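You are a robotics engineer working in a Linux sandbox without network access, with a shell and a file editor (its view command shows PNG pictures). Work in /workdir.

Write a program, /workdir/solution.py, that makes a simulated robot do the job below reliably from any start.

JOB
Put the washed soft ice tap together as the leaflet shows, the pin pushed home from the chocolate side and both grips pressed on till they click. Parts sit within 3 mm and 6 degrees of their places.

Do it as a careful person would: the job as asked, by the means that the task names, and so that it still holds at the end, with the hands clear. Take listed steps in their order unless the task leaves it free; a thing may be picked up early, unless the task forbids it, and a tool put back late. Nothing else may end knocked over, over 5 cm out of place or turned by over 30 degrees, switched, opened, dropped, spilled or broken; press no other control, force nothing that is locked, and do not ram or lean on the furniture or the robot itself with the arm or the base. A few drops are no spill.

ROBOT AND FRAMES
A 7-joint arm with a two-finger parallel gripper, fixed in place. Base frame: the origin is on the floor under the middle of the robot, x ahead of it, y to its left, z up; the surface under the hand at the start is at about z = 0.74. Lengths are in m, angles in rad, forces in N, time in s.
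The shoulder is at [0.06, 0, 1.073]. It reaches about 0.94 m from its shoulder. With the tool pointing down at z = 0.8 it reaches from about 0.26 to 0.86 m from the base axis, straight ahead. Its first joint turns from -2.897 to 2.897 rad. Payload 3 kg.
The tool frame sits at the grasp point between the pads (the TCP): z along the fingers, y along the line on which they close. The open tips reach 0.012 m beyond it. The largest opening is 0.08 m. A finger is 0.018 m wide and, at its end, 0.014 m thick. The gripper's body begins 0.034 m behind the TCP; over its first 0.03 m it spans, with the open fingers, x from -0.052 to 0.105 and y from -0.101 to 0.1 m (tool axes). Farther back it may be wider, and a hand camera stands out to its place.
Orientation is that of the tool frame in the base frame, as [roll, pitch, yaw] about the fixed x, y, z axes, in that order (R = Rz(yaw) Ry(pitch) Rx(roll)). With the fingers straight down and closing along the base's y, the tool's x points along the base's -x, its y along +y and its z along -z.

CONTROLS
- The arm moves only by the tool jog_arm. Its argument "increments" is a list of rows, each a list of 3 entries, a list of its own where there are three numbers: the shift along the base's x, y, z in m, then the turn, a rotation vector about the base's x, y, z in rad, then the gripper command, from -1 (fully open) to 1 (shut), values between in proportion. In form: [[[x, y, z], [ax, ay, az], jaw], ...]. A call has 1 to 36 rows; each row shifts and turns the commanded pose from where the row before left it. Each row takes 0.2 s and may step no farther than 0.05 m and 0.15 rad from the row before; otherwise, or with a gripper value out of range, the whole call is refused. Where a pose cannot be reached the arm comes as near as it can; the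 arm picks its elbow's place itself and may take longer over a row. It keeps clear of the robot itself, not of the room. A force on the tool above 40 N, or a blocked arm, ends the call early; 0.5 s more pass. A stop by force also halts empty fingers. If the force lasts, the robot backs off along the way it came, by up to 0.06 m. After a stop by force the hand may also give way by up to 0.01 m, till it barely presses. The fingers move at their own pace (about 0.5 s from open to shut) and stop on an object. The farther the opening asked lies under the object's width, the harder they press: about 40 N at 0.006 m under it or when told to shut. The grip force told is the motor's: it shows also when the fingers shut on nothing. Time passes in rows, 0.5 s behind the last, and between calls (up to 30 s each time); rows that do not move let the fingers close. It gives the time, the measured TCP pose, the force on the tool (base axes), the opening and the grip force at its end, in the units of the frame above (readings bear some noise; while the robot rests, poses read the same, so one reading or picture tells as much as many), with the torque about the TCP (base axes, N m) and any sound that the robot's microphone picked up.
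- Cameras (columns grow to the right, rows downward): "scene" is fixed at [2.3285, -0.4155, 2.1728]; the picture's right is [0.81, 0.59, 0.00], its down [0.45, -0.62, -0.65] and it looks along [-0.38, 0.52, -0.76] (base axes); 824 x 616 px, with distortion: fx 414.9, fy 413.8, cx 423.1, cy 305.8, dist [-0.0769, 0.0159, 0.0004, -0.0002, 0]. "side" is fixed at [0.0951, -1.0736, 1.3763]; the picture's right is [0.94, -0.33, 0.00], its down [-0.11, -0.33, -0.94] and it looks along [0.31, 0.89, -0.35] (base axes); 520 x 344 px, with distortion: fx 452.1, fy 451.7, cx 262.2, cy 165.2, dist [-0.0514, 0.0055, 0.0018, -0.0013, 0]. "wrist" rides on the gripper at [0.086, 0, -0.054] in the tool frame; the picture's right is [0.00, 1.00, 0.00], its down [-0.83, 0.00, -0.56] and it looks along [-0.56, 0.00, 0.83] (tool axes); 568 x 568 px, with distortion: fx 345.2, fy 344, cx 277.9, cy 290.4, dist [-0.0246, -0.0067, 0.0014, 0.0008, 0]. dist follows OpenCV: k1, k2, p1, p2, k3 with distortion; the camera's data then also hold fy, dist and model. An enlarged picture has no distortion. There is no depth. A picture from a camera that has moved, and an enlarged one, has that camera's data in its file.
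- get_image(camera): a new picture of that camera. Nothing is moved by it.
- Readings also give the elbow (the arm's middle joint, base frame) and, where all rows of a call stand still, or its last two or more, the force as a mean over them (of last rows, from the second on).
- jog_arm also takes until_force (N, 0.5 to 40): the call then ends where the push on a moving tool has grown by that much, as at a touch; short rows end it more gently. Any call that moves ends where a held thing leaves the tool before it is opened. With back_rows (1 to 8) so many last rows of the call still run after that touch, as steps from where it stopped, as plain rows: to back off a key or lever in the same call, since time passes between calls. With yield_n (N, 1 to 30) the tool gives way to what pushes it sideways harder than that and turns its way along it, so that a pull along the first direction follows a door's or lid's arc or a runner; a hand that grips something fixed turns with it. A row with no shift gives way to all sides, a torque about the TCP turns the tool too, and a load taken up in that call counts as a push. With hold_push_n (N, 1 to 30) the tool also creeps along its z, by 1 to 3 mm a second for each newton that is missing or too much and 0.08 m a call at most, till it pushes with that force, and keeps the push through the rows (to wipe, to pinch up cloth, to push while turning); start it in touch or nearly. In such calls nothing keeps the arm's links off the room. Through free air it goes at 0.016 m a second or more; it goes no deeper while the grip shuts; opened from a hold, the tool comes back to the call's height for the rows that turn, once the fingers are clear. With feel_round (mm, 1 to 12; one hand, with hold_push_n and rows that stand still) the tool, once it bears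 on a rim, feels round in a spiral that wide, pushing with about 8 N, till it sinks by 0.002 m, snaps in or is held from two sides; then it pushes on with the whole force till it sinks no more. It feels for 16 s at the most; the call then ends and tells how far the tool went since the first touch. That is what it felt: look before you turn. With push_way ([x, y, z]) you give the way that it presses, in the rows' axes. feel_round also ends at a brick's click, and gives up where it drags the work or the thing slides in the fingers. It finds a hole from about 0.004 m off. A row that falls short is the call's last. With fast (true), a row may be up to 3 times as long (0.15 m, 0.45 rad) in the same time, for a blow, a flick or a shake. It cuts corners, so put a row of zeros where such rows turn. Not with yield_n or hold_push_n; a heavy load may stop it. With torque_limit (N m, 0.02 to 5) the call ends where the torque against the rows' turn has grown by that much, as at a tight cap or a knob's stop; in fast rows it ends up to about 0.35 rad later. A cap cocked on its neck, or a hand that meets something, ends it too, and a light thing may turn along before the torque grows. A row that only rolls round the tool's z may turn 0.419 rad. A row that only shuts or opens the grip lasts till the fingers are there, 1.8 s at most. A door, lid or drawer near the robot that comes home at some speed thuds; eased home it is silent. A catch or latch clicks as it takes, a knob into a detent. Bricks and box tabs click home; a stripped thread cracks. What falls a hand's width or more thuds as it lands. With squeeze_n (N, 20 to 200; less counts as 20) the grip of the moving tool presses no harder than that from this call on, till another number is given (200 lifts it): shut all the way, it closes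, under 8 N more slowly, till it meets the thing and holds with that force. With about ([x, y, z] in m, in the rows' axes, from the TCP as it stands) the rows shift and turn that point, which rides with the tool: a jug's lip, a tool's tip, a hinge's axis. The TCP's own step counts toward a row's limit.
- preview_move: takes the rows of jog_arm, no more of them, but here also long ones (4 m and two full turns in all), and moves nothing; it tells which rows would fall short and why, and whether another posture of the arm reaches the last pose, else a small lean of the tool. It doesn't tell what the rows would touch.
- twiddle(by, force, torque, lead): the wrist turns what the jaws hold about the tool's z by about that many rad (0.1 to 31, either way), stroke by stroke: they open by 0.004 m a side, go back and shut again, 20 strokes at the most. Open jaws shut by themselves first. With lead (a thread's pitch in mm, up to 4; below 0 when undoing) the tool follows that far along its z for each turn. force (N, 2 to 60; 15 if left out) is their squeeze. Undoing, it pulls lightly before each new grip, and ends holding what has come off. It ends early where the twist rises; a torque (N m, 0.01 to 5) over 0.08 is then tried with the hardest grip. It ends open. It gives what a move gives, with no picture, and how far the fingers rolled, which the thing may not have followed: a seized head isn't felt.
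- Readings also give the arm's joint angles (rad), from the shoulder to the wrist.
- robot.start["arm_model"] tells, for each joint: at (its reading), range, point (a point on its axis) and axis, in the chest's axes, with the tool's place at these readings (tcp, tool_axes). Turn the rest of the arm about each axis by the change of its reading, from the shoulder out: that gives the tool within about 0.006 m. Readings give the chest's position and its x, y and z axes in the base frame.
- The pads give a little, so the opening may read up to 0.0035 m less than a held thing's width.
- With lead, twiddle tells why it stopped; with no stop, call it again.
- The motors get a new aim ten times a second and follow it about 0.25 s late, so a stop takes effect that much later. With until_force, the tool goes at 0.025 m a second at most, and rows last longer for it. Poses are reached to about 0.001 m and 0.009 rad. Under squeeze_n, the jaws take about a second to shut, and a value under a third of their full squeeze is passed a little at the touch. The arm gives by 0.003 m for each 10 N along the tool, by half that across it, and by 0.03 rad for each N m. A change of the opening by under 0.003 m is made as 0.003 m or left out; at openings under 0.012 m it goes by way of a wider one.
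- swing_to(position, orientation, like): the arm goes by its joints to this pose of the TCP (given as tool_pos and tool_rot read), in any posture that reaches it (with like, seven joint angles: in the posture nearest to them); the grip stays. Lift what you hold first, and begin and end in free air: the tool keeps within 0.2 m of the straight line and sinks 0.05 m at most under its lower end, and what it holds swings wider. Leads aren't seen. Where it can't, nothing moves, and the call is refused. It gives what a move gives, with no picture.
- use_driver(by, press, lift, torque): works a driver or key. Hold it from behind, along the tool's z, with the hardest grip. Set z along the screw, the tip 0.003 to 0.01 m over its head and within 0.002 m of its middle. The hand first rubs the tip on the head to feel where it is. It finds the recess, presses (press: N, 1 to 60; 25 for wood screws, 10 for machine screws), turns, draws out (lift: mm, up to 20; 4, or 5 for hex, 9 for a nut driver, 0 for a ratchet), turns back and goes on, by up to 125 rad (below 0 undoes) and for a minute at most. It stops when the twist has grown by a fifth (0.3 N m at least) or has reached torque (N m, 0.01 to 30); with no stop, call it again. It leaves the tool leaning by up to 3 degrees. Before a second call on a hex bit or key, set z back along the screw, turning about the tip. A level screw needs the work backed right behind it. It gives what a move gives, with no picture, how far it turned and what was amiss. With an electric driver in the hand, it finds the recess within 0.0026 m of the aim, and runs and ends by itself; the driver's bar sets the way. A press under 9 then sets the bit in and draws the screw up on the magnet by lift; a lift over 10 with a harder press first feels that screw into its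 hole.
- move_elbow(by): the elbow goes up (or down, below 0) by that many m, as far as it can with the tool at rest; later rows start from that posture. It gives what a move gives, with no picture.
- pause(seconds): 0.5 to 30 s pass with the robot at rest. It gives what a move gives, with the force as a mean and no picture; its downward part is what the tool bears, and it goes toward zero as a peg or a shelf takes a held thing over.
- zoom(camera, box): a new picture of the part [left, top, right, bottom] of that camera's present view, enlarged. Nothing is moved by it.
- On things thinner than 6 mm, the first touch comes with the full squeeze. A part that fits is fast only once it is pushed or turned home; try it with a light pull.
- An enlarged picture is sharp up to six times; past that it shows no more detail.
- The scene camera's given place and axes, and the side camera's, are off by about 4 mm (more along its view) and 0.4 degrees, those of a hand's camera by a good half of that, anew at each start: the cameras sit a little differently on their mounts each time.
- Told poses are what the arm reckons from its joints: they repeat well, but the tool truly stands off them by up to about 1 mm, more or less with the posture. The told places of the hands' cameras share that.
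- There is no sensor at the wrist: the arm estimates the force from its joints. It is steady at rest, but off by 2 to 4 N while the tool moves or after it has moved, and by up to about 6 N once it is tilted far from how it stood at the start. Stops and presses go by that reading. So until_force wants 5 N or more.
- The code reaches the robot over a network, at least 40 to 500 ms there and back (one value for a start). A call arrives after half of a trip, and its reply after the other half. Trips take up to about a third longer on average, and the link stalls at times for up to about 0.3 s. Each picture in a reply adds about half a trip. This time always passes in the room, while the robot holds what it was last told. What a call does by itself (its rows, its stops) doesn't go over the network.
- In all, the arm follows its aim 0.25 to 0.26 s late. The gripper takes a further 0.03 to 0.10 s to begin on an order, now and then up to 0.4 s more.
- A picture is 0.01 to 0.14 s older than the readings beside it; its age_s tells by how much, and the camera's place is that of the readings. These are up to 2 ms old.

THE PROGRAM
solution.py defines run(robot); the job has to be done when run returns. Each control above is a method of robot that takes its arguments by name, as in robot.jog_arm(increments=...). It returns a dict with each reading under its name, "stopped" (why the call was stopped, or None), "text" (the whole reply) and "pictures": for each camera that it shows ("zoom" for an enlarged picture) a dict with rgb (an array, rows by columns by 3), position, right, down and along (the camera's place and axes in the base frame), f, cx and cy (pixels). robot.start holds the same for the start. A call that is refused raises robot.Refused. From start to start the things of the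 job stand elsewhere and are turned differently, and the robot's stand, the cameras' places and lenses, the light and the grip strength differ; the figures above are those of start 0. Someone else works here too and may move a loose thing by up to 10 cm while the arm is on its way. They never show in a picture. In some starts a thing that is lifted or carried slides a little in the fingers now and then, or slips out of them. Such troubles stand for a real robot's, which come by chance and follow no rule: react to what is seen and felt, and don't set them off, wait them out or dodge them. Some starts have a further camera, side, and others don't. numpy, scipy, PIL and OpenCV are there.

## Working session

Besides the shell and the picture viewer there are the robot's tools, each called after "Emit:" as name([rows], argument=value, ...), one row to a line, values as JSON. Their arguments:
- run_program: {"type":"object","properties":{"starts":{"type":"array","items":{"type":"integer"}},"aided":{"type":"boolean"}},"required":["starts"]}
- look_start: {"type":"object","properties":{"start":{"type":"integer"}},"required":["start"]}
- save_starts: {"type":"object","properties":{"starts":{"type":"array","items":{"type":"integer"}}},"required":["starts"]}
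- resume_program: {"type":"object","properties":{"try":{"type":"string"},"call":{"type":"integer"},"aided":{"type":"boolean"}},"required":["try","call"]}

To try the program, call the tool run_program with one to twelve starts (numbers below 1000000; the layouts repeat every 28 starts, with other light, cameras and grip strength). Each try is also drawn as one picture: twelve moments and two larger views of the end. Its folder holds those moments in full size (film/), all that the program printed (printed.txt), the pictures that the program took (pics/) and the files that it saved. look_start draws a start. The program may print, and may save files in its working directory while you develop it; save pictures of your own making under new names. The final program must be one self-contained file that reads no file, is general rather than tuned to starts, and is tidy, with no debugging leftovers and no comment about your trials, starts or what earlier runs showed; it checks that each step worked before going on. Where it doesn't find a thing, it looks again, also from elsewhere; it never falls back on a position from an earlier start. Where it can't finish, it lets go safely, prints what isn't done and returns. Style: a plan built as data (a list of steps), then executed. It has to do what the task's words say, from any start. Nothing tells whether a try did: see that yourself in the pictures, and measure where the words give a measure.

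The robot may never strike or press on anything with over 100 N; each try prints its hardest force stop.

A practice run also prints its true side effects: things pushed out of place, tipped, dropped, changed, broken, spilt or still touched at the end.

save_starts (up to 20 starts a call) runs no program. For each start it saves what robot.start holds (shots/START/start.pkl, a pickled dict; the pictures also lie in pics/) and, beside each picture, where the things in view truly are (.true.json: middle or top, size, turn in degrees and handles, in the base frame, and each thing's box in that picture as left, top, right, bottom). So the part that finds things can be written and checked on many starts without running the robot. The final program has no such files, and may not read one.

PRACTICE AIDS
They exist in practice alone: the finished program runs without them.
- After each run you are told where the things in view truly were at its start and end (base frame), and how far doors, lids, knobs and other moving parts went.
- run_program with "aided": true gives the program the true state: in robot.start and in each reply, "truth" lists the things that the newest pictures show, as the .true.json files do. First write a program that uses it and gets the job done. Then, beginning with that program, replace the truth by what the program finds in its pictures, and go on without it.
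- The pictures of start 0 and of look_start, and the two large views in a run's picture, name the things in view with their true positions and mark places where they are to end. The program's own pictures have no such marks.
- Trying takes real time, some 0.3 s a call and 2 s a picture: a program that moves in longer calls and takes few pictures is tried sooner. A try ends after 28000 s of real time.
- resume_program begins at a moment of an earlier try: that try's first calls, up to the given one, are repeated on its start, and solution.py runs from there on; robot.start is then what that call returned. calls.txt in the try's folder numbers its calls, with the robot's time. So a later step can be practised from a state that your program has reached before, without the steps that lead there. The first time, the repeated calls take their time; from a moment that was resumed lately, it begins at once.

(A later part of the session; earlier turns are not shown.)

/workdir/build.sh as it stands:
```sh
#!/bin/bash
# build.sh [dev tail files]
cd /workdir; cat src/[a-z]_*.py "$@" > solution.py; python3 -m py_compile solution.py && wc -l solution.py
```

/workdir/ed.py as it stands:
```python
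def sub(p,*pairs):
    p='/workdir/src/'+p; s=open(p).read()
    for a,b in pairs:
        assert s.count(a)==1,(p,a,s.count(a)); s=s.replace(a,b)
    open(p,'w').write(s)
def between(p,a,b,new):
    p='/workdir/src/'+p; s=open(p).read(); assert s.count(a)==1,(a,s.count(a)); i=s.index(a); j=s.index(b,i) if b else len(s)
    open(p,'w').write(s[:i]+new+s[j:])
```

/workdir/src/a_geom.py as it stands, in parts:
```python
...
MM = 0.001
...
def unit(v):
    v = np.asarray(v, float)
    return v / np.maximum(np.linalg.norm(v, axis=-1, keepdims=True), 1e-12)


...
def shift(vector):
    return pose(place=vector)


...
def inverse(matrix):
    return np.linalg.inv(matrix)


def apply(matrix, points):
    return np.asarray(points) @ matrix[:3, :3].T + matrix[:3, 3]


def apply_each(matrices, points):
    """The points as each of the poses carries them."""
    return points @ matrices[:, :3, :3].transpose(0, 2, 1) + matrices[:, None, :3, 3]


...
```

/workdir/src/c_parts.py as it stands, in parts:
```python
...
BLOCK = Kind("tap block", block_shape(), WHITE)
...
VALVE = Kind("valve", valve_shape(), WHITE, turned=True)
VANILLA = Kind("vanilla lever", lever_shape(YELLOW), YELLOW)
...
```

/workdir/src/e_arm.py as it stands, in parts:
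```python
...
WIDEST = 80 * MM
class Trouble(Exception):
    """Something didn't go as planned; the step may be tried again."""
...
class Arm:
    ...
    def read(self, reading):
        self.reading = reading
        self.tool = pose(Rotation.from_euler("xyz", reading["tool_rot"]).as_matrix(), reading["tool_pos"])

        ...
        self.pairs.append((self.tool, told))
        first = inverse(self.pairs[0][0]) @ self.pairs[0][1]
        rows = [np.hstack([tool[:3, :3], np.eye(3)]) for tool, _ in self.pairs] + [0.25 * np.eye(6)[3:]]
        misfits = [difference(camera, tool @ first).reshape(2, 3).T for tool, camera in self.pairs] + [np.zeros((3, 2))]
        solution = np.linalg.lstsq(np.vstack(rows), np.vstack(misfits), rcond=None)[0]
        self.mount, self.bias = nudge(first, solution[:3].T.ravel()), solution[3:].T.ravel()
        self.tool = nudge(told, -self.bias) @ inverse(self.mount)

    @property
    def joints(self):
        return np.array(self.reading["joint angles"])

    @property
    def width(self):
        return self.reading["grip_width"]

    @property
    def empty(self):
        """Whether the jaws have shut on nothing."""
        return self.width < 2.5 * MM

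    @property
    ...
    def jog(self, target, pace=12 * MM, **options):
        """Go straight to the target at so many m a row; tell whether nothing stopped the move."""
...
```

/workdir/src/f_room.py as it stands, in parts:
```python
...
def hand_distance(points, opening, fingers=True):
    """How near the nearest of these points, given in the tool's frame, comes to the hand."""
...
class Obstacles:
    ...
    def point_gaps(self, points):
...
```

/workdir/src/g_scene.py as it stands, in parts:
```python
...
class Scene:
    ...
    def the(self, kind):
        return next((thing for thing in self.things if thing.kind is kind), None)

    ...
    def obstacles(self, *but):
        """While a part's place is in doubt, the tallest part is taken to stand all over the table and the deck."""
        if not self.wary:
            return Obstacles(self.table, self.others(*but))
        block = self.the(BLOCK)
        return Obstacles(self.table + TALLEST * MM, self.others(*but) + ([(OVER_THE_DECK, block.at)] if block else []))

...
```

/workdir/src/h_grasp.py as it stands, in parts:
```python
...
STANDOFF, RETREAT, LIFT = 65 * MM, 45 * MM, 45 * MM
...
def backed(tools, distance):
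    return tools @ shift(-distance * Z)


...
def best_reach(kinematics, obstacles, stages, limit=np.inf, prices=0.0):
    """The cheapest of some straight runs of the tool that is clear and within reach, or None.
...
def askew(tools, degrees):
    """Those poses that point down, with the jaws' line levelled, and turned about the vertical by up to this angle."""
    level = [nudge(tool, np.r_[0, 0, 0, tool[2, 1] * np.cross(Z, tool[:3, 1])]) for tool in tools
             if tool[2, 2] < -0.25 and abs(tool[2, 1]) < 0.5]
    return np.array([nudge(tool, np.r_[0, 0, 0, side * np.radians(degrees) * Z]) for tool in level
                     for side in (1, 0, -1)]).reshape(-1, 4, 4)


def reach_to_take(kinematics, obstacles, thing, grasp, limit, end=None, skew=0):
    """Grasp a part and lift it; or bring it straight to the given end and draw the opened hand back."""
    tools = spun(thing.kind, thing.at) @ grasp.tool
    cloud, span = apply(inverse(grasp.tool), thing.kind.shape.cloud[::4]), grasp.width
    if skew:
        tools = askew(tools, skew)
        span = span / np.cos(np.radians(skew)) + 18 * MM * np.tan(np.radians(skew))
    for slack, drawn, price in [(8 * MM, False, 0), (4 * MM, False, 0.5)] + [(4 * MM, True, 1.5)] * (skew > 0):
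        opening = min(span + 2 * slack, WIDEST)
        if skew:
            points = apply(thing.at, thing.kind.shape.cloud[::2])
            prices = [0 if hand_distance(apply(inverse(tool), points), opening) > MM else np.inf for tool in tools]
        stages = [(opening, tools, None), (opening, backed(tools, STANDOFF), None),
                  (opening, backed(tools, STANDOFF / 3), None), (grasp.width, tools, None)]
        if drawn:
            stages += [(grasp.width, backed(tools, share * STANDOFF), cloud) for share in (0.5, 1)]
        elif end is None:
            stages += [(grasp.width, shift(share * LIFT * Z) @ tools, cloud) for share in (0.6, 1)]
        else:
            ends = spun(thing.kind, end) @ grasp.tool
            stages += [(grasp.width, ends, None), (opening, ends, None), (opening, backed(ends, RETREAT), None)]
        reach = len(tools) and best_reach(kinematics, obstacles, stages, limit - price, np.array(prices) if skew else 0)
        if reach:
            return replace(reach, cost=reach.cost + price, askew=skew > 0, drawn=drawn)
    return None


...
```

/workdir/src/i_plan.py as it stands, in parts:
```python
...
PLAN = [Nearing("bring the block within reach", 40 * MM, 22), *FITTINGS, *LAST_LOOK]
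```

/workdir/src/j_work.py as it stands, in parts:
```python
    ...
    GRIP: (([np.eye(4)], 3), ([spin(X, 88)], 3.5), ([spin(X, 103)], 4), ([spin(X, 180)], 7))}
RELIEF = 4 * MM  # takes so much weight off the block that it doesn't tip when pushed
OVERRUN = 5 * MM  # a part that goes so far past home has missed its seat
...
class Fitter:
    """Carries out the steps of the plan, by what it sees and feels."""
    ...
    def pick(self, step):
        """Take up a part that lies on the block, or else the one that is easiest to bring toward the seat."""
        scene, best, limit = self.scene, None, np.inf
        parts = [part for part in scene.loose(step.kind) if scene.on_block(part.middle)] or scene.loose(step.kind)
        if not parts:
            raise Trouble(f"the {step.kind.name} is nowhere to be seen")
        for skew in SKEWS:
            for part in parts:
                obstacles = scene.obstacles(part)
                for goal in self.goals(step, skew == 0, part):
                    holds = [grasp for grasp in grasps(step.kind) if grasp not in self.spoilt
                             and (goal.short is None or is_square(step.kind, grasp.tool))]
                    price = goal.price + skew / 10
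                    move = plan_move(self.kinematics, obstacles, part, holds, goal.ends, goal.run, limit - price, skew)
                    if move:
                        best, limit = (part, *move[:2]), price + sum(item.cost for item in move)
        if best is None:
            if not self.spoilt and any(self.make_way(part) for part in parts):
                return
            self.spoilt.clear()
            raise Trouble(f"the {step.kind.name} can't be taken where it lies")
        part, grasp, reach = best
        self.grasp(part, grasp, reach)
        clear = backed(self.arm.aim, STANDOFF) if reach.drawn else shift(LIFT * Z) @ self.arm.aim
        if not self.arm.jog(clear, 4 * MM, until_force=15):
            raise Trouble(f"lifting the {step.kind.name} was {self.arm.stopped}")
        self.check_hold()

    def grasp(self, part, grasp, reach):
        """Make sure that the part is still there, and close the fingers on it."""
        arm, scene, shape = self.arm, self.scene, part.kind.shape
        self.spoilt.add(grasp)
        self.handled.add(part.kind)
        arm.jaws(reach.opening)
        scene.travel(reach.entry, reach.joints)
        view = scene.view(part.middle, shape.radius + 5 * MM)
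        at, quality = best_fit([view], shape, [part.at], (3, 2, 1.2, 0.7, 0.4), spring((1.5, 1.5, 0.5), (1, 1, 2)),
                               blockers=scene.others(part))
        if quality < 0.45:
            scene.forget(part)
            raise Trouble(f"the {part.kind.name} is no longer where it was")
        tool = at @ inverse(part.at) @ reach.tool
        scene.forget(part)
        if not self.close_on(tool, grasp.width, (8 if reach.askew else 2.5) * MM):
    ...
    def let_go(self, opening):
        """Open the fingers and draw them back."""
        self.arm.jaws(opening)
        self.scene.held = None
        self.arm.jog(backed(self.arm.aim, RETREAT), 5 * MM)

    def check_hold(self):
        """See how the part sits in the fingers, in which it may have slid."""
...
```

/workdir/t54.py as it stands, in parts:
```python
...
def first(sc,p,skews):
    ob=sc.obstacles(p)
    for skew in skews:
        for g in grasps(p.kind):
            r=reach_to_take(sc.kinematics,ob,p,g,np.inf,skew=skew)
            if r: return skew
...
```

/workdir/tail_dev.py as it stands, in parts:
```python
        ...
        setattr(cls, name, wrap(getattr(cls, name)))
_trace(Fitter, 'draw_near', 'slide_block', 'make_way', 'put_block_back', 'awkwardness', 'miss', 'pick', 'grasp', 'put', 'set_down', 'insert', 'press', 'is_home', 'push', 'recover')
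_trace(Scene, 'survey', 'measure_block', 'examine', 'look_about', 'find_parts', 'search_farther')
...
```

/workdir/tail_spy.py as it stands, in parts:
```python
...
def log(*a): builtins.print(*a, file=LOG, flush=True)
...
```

View /workdir/v/c.png

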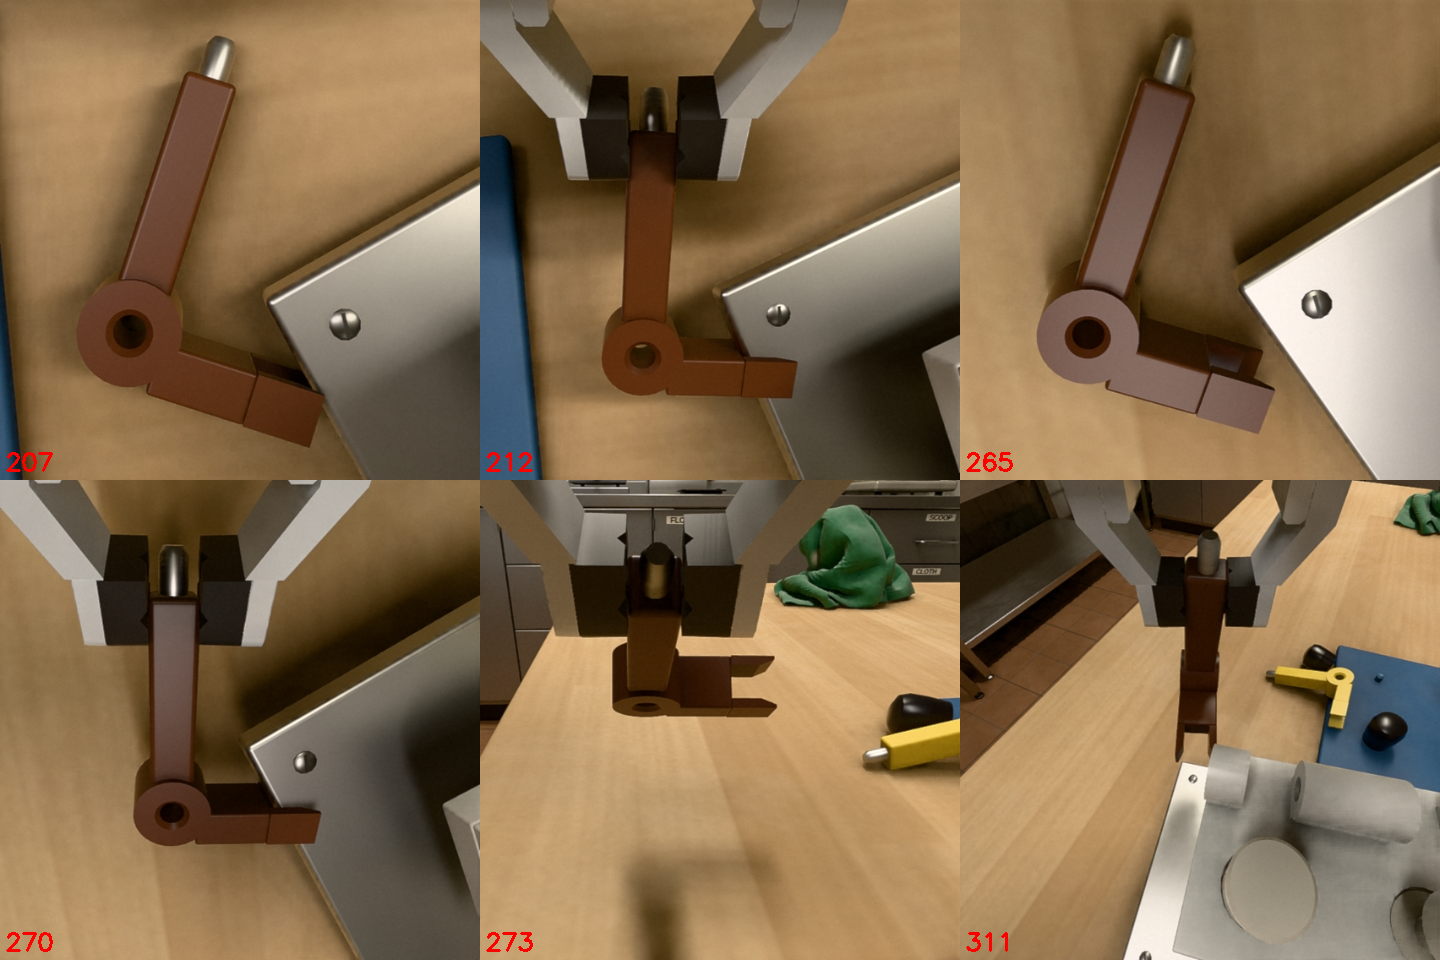

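```bash
cd /workdir; cat > t66.py <<'E'
import glob,re,numpy as np
np.set_printoptions(precision=1,suppress=True,linewidth=200)
rows=[]
F=lambda l: np.array(re.search(r'F\[([^\]]*)\]',l).group(1).split(),float)
for f in sorted(glob.glob('runs/0[23][0-9]_*/log.txt')):
    L=open(f).read().split('\n'); last=''
    for i,l in enumerate(L):
        if l.startswith('GRASP'): last=l
        if "{'until_force': 15}" in l and re.search(r'jog_a 1[27] ',l) and 'jog_a 1 ' in L[i-1] and 'jog_a' in L[i-2]:
            rows.append((f[5:-8],l.split()[0],F(l)-F(L[i-2]),F(l)-F(L[i-1]),'askew' in last,'force on the tool' in l))
A=np.array([r[2] for r in rows]); B=np.array([r[3] for r in rows]); print(len(rows))
print('vs before closing',np.percentile(np.linalg.norm(A,axis=1),[50,90,99,99.7]),np.percentile(A[:,2],[0.3,1,10,50]))
print('vs after closing',np.percentile(np.linalg.norm(B,axis=1),[50,90,99,99.7]),np.percentile(B[:,2],[0.3,1,10,50]))
for r in rows:
    if np.linalg.norm(r[2])>4.5 or np.linalg.norm(r[3])>8 or r[5]: print(*r)
E
python3 t66.py; grep -B8 -A6 "lifting the valve was stopped" runs/030_start18/log.txt | cut -c1-170 | head -16
```

```text
990
vs before closing [2.1 3.6 5.5 8.8] [-5.8 -5.  -3.2 -1.5]
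vs after closing [2.1 3.6 5.6 8.6] [-5.8 -4.9 -3.2 -1.5]
022_start13 62 [-0.9 -1.1 -4.3] [-0.7 -1.3 -4.4] False False
022_start13 184 [ 1.8  2.7 -3.8] [ 1.8  2.6 -3.8] False False
022_start13 222 [-1.2  1.  -5. ] [-1.4  1.  -4.9] False False
023_start31 178 [-4.8  2.8 -5.1] [-4.5  2.6 -4.4] False False
024_start42 52 [-1.   0.6 -5.2] [-0.9  0.6 -5.5] False False
024_start51 117 [-0.1  1.1 -4.9] [ 0.1 -0.5 -3.8] False False
024_start52 160 [ 1.7  0.2 -4.3] [ 2.2  0.3 -4.3] False False
024_start54 53 [ 1.7  0.1 -5.2] [ 1.7  0.  -5.1] False False
025_start55 131 [ -0.4  -2.4 -11.5] [ -0.4   1.1 -12.2] False False
025_start69 73 [ 0.5  0.5 -4.8] [ 0.3  0.8 -5.3] False False
025_start74 515 [-0.2  0.3 -4.5] [-0.7 -0.1 -4.1] False False
026_start81 52 [ 3.2 -3.9 -0.5] [ 3.3 -3.9 -0.5] False False
026_start82 156 [ 0.5  2.3 -3.9] [ 1.7  2.9 -4.9] False False
027_start13 73 [-0.6  0.4 -5.5] [-0.5  0.3 -5.6] False False
028_start5 52 [-1.8  1.2 -4.2] [-1.7  1.1 -4.3] False False
028_start5 128 [ 0.8 -0.5 -4.7] [ 1.3 -1.  -3.3] False False
030_start18 73 [ 0.  -0.1  8.8] [-0.1 -1.2  8.5] False True
030_start25 132 [ 0.9 -1.4 -5.3] [ 1.  -1.9 -5.2] False False
030_start5 261 [ 1.8  0.7 -5.7] [ 1.9  0.7 -5.7] False False
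033_start5 287 [ 1.6  2.3 -4. ] [ 1.5  2.4 -4. ] False False
034_start101 106 [ 1.3 -0.3 -4.3] [ 0.5 -0.8 -3.5] False False
034_start102 98 [-0.2 -4.  -3.2] [-0.1 -4.1 -3.2] False False
034_start104 177 [ 1.3 -2.4 -5.2] [ 1.3 -2.6 -4.9] False False
034_start104 196 [-2.  -3.1 -4.3] [-2.  -3.1 -4.4] False False
034_start108 151 [ 0.1  1.1 -4.9] [ 0.2  1.2 -5. ] False False
034_start111 211 [ 2.3 -1.9 -9. ] [ 0.9  3.2 -9.6] True False
034_start111 269 [ 1.7 -1.6 -9.2] [  3.8  -1.4 -10.3] True False
GRASP grasp z[ 0.87  0.   -0.5 ] p[-6.  0. 76.] c0.3 reach z[ 0.35  0.36 -0.87] c0.4 o40 cpu46
   67 156s jog_a 1  p[436.8 713.8 971.3] F[-1.7  0.6 -0.5] w40.3 g0  
   68 159s swing 0  p[ 32.5 678.4 813.1] F[-2.6 -0.7  1.7] w40.3 g0  
  fit grasp q0.92 at[ 82.4 728.2 751.1] tilt90 d[ 0.4 -0.4  0.2][0.1 0.1 0.1] true[-0.4 -0.2  0.9]
   70 162s jog_a 9 {'until_force': 10} p[ 46.2 690.9 782.7] F[-2.2 -1.2  0.6] w40.3 g0  
   71 166s jog_a 20 {'until_force': 8} p[ 56.5 701.7 757. ] F[-0.9 -0.3  1.1] w40.3 g0  
   72 168s jog_a 1  p[ 56.5 701.6 756.9] F[-0.8  0.8  1.4] w22.5 g40  
   73 169s jog_a 12 {'until_force': 15} p[ 54.8 703.  777.8] F[-0.9 -0.4  9.9] w0.0 g29 stopped in row 6: the force on the tool changed by as much as was asked; the comma
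TROUBLE in pick: lifting the valve was stopped in row 6: the force on the tool changed by as much as was asked; the commanded pose now lies on the row's line, as far alon
RECOVER cpu46
   74 172s swing 0  p[  55.6  575.1 1121.1] F[ 1.4  0.1 -0.4] w0.0 g28  
SURVEY cpu46
   76 173s jog_a 1  p[  55.8  575.2 1120.9] F[ 1.6  0.1 -0.8] w14.0 g0  
   77 176s swing 0  p[ 369.8  485.1 1121. ] F[-0.1  1.3 -1.6] w14.0 g0  
   79 179s swing 0  p[  90.   574.2 1120.9] F[ 0.7  0.5 -1.2] w14.0 g0  
```

```bash
cd /workdir; cat > /tmp/e5.py <<'E'
from ed import *
between('h_grasp.py',"    if skew:\n        tools = askew(tools, skew)","        stages = [(opening, tools, None), (opening, backed(tools, STANDOFF), None),",
'''    points, prices = apply(thing.at, thing.kind.shape.cloud[::2]), 0
    if skew:
        tools = askew(tools, skew)
        if not len(tools):
            return None
        span = span / np.cos(np.radians(skew)) + 18 * MM * np.tan(np.radians(skew))
        turned_into = -obstacles.point_gaps(apply_each(tools, cloud).reshape(-1, 3)).reshape(len(tools), -1).min(1)
    for slack, drawn, price in [(8 * MM, False, 0), (4 * MM, False, 0.5)] + [(4 * MM, True, 1.5)] * (skew > 0):
        opening = min(span + 2 * slack, WIDEST)
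        if skew:
            fits = [hand_distance(apply(inverse(tool), points), opening) > MM for tool in tools]
            prices = np.where(fits, np.clip(turned_into / MM - 2, 0, 4), np.inf)
''')
sub('h_grasp.py',("reach = len(tools) and best_reach(kinematics, obstacles, stages, limit - price, np.array(prices) if skew else 0)","reach = best_reach(kinematics, obstacles, stages, limit - price, prices)"))
sub('j_work.py',
("""        part, grasp, reach = best
        self.grasp(part, grasp, reach)
        clear = backed(self.arm.aim, STANDOFF) if reach.drawn else shift(LIFT * Z) @ self.arm.aim
        if not self.arm.jog(clear, 4 * MM, until_force=15):
            raise Trouble(f"lifting the {step.kind.name} was {self.arm.stopped}")
        self.check_hold()
""","""        part, grasp, reach = best
        self.grasp(part, grasp, reach)
        if not self.lift(reach, unit((part.middle - scene.the(BLOCK).middle) * (1, 1, 0))):
            self.spoilt.add(grasp)
            self.let_go(reach.opening)
            raise Trouble(f"the {step.kind.name} is caught on something")
        self.check_hold()

    def lift(self, reach, outward):
        \"\"\"Take the grasped part up; where it hangs on something, draw it outward first. Tell whether it came free.\"\"\"
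        arm = self.arm
        way = -STANDOFF * arm.aim[:3, 2] if reach.drawn else LIFT * Z
        least = arm.upward_force - HANGING
        for aside in (0, 15 * MM, 15 * MM):
            arm.jog(shift(aside * outward) @ arm.aim, 2 * MM, until_force=10)
            low = arm.aim
            if all(arm.jog(shift(share * way) @ low, 4 * MM, until_force=15) and arm.upward_force > least
                   for share in (0.3, 1)) or arm.empty:
                return True
            arm.jog(low, 3 * MM, until_force=20)
        return False
"""),
("RELIEF = 4 * MM ","HANGING = 7.5  # N: more than a part weighs, with the error of the reading\nRELIEF = 4 * MM "))
sub('e_arm.py',("""    @property
    def empty(self):""","""    @property
    def upward_force(self):
        return self.reading["force"][2]

    @property
    def empty(self):"""))
E
python3 /tmp/e5.py; cat ed.py; grep -n "def reach_to_take" -A32 src/h_grasp.py
```

```text
def sub(p,*pairs):
    p='/workdir/src/'+p; s=open(p).read()
    for a,b in pairs:
        assert s.count(a)==1,(p,a,s.count(a)); s=s.replace(a,b)
    open(p,'w').write(s)
def between(p,a,b,new):
    p='/workdir/src/'+p; s=open(p).read(); assert s.count(a)==1,(a,s.count(a)); i=s.index(a); j=s.index(b,i) if b else len(s)
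    open(p,'w').write(s[:i]+new+s[j:])
125:def reach_to_take(kinematics, obstacles, thing, grasp, limit, end=None, skew=0):
126-    """Grasp a part and lift it; or bring it straight to the given end and draw the opened hand back."""
127-    tools = spun(thing.kind, thing.at) @ grasp.tool
128-    cloud, span = apply(inverse(grasp.tool), thing.kind.shape.cloud[::4]), grasp.width
129-    points, prices = apply(thing.at, thing.kind.shape.cloud[::2]), 0
130-    if skew:
131-        tools = askew(tools, skew)
132-        if not len(tools):
133-            return None
134-        span = span / np.cos(np.radians(skew)) + 18 * MM * np.tan(np.radians(skew))
135-        turned_into = -obstacles.point_gaps(apply_each(tools, cloud).reshape(-1, 3)).reshape(len(tools), -1).min(1)
136-    for slack, drawn, price in [(8 * MM, False, 0), (4 * MM, False, 0.5)] + [(4 * MM, True, 1.5)] * (skew > 0):
137-        opening = min(span + 2 * slack, WIDEST)
138-        if skew:
139-            fits = [hand_distance(apply(inverse(tool), points), opening) > MM for tool in tools]
140-            prices = np.where(fits, np.clip(turned_into / MM - 2, 0, 4), np.inf)
141-        stages = [(opening, tools, None), (opening, backed(tools, STANDOFF), None),
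142-                  (opening, backed(tools, STANDOFF / 3), None), (grasp.width, tools, None)]
143-        if drawn:
144-            stages += [(grasp.width, backed(tools, share * STANDOFF), cloud) for share in (0.5, 1)]
145-        elif end is None:
146-            stages += [(grasp.width, shift(share * LIFT * Z) @ tools, cloud) for share in (0.6, 1)]
147-        else:
148-            ends = spun(thing.kind, end) @ grasp.tool
149-            stages += [(grasp.width, ends, None), (opening, ends, None), (opening, backed(ends, RETREAT), None)]
150-        reach = best_reach(kinematics, obstacles, stages, limit - price, prices)
151-        if reach:
152-            return replace(reach, cost=reach.cost + price, askew=skew > 0, drawn=drawn)
153-    return None
154-
155-
156-def reach_to_put(kinematics, obstacles, ends, run, grasp, limit=np.inf):
157-    """Bring a held part by this straight run to one of the poses, and draw the opened hand back."""
```

```bash
cd /workdir; cat > tail_t.py <<'E'

_ts = Fitter.take_stock
def _ts2(self):
    if not self.handled: self.handled = {VALVE, VANILLA}; self.neared = True
    _ts(self)
Fitter.take_stock = _ts2
PLAN[:] = PLAN[:5]
_br = best_reach
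def best_reach(k, o, s, limit=np.inf, prices=0.0):
    if sys._getframe(1).f_code.co_name == 'reach_to_take': prices = np.where(np.isfinite(prices), 0, np.inf)
    return _br(k, o, s, limit, prices)
_run2 = run
def run(robot):
    robot.start['pictures'] = robot.get_image(camera='wrist')['pictures']
    _run2(robot)
E
sed -i "s/'pick', 'grasp',/'pick', 'lift', 'grasp',/" tail_dev.py; ./build.sh tail_spy.py tail_dev.py tail_t.py
```

```text
2494 solution.py
```

Emit:
resume_program(try="034_start111", call=203, aided=true)

```text
start 111: the program ran to its end; ended at 758 s after 124 calls; force stops 0; side effects: none; picture: runs/035_start111/film.png
truly, at the start (base frame, m): soft ice tap block middle [0.619, 0.324, 0.8], turned -68.0 degrees; draw valve middle [0.64, 0.526, 0.789], turned -55.0 degrees; vanilla lever middle [0.659, 0.027, 0.789], turned -13.0 degrees; draw valve middle [0.707, 0.55, 0.752], turned -96.0 degrees; chocolate lever middle [0.575, 0.218, 0.748], turned 139.0 degrees; pivot pin middle [0.545, 0.073, 0.762], turned -91.0 degrees; lever grip middle [0.496, 0.529, 0.752], turned 91.0 degrees; lever grip middle [0.559, 0.492, 0.764], turned -86.0 degrees
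truly, at the end (base frame, m): soft ice tap block middle [0.615, 0.325, 0.8], turned -71.0 degrees; draw valve middle [0.616, 0.355, 0.827], turned -76.0 degrees; vanilla lever middle [0.6, 0.349, 0.877], turned -71.0 degrees; draw valve middle [0.635, 0.303, 0.827], turned 177.0 degrees; chocolate lever middle [0.619, 0.296, 0.877], turned -70.0 degrees; pivot pin middle [0.545, 0.073, 0.762], turned -91.0 degrees; lever grip middle [0.496, 0.529, 0.752], turned 91.0 degrees; lever grip middle [0.559, 0.492, 0.764], turned -86.0 degrees; lever board middle [0.589, 0.078, 0.752], turned -91.0 degrees
calls 123 cpu 55 real 215
```

```bash
cd /workdir; grep -B3 -A14 "^LIFT" runs/035_start111/log.txt | cut -c1-150 | head -24
```

```text
   78 658s jog_a 9 {'until_force': 10} p[527.9 216.9 785.1] F[0.2 2.1 0.5] w34.5 g0  
   79 663s jog_a 20 {'until_force': 8} p[544.1 215.  759.4] F[ 0.4  2.1 -0.2] w34.5 g0  
   80 664s jog_a 1  p[545.1 212.1 759.6] F[ 1.9 -3.3  0.5] w11.7 g37  
LIFT reach z[ 0.53 -0.07 -0.84] c0.5 o34 askew [-382. -924.   -0.] cpu51
   81 666s jog_a 4 {'until_force': 15} p[543.2 211.5 768.7] F[ 0.6 -3.4 -9.8] w11.4 g37  
   82 668s jog_a 5 {'until_force': 20} p[543.1 211.2 760.2] F[-4.  -6.   3.3] w11.4 g37  
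   83 670s jog_a 8 {'until_force': 10} p[539.3 204.2 759.9] F[4.5 8.3 1.5] w11.1 g37  
   84 672s jog_a 4 {'until_force': 15} p[537.5 202.2 769.2] F[ 1.1  3.6 -8.5] w11.1 g37  
   85 674s jog_a 5 {'until_force': 20} p[537.6 201.4 760.8] F[-3.   2.6  2.5] w11.1 g38  
   86 676s jog_a 8 {'until_force': 10} p[532.8 187.2 760.2] F[0.4 3.  2.5] w11.1 g37  
   87 678s jog_a 4 {'until_force': 15} p[532.2 186.4 773.1] F[ 1.1  1.2 -1.1] w11.1 g37  
   88 680s jog_a 8 {'until_force': 15} p[532.6 186.7 804.4] F[ 0.6  2.4 -0.4] w11.1 g37  
  lift -> True
  fit check_hold q0.33 at[558.4 200.1 794.6] tilt92 d[ 0.   0.5 -0.2][0.1 0.4 0.1] true[ 5.6 -1.1 -1.6]
  fit check_hold q0.92 at[562.5 199.8 794.8] tilt90 d[ 4.2  0.1 -0. ][0.3 2.5 0.6] true[ 1.5 -0.8 -1.8]
PUT slide the chocolate lever onto its valve cpu51
   90 685s swing 0  p[481.7 156.3 912.3] F[ 0.5  0.9 -0.7] w11.1 g37  
   91 688s swing 0  p[397.4 271.4 842. ] F[0.9 0.8 0.4] w11.1 g36  
--
   104 715s jog_a 9 {'until_force': 10} p[397.7 270.9 833.2] F[0.9 1.1 0.4] w30.0 g0  
   105 720s jog_a 20 {'until_force': 8} p[397.7 270.7 802.5] F[ 1.1  1.5 -0.5] w30.0 g0  
   106 721s jog_a 1  p[397.6 270.7 802.5] F[ 1.   1.9 -0.1] w13.2 g37  
LIFT reach z[-0. -0. -1.] c0.0 o30 [-978. -209.   -0.] cpu54
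   107 723s jog_a 4 {'until_force': 15} p[397.1 270.6 816.4] F[ 0.7  1.4 -1. ] w13.2 g37  
```

```bash
cd /workdir; cat > t67.py <<'E'
import glob,re,numpy as np,sys
np.set_printoptions(precision=1,suppress=True,linewidth=200)
F=lambda l: np.array(re.search(r'F\[([^\]]*)\]',l).group(1).split(),float)
n=0
for f in sorted(sum([glob.glob(f'runs/{p}_*/log.txt') for p in sys.argv[1:]],[])):
    L=open(f).read().split('\n'); last=pick=''; k=0
    for i,l in enumerate(L):
        if l.startswith('PICK') or l.startswith('PUSH'): pick=l
        if l.startswith('GRASP'): last=l; n+=1; k+=1
        if re.match(r'   \d',l):
            if 'left the tool' in l: print('slip',f[5:-8],l.split()[0],l.split()[2],k,pick[5:32],last[6:-6])
            elif 'swing' in l and np.linalg.norm(F(l))>7: print('FORCE',f[5:-8],l[:90])
print(n,'grasps')
E
python3 t67.py 026 034
```

```text
slip 026_start83 76 swing 2 drop a valve into the choco grasp z[-0.87  0.    0.5 ] p[ 6.  0. 32.] c0.8 reach z[ 0.5  -0.06 -0.87] c0.8 o40
slip 026_start96 77 swing 2 drop a valve into the choco grasp z[ 0.71  0.   -0.71] p[-5.  0. 77.] c0.3 reach z[-0.48  0.52 -0.71] c0.6 o40
slip 026_start96 111 swing 3 drop a valve into the choco grasp z[1. 0. 0.] p[-10.   0.  14.] c2.7 reach z[-0.11  0.12 -0.99] c0.4 o40
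slip 034_start100 79 swing 1 drop a valve into the vanil grasp z[ 0.  0. -1.] p[-0.  0. 74.] c0.0 reach z[ 0. -0. -1.] c0.0 o40
slip 034_start100 243 swing 7 slide the chocolate lever o grasp z[ 0.  0. -1.] p[ 0. -0. 50.] c0.0 reach z[ 0.  0. -1.] c0.0 o30
slip 034_start100 307 jog_a 9 slide the chocolate lever o grasp z[ 0.  0. -1.] p[ 0. -0. 50.] c0.0 reach z[ 0. -0. -1.] c0.0 o30 
slip 034_start102 100 swing 2 drop a valve into the choco grasp z[-0.87  0.    0.5 ] p[ 6.  0. 10.] c1.1 reach z[-0.36  0.35 -0.87] c0.4 o40
slip 034_start103 137 jog_a 5 slide the chocolate lever o grasp z[ 0.87  0.   -0.5 ] p[-10.   0.  53.] c0.8 reach z[ 0.4  -0.35 -0.84] c0.5 o28
slip 034_start103 223 jog_a 8 push the pin home from the  grasp z[1. 0. 0.] p[ -4.   0. -16.] c0.6 reach z[-0.    0.01 -1.  ] c0.1 o34
slip 034_start105 98 swing 3 slide the vanilla lever ont grasp z[ 0.  0. -1.] p[ 0. -0. 50.] c0.0 reach z[ 0. -0. -1.] c0.0 o30
slip 034_start105 211 swing 7 push the pin home from the  grasp z[1. 0. 0.] p[ -4.   0. -12.] c0.3 reach z[-0.    0.01 -1.  ] c0.1 o34
slip 034_start107 102 swing 3 slide the vanilla lever ont grasp z[ 0. -0. -1.] p[ 0.  0. 50.] c0.0 reach z[-0.  0. -1.] c0.6 o22
slip 034_start109 99 jog_a 3 slide the vanilla lever ont grasp z[ 0. -0. -1.] p[ 0.  0. 50.] c0.0 reach z[ 0.  0. -1.] c0.0 o30
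slip 034_start111 98 jog_a 3 drop a valve into the choco grasp z[-0.87  0.   -0.5 ] p[10.  0. 78.] c1.9 reach z[ 0.3   0.42 -0.86] c0.6 o40
slip 034_start111 214 swing 7 slide the chocolate lever o grasp z[-0.87  0.   -0.5 ] p[10.  0. 53.] c0.8 reach z[ 0.53 -0.07 -0.84] c0.5 o34 askew
FORCE 034_start111    310 741s swing 0  p[445.6 412.  900.1] F[-11.5   3.6  -0.6] w14.1 g37  
218 grasps
```

```bash
cd /workdir; ./build.sh tail_spy.py tail_dev.py
```

```text
2479 solution.py
```

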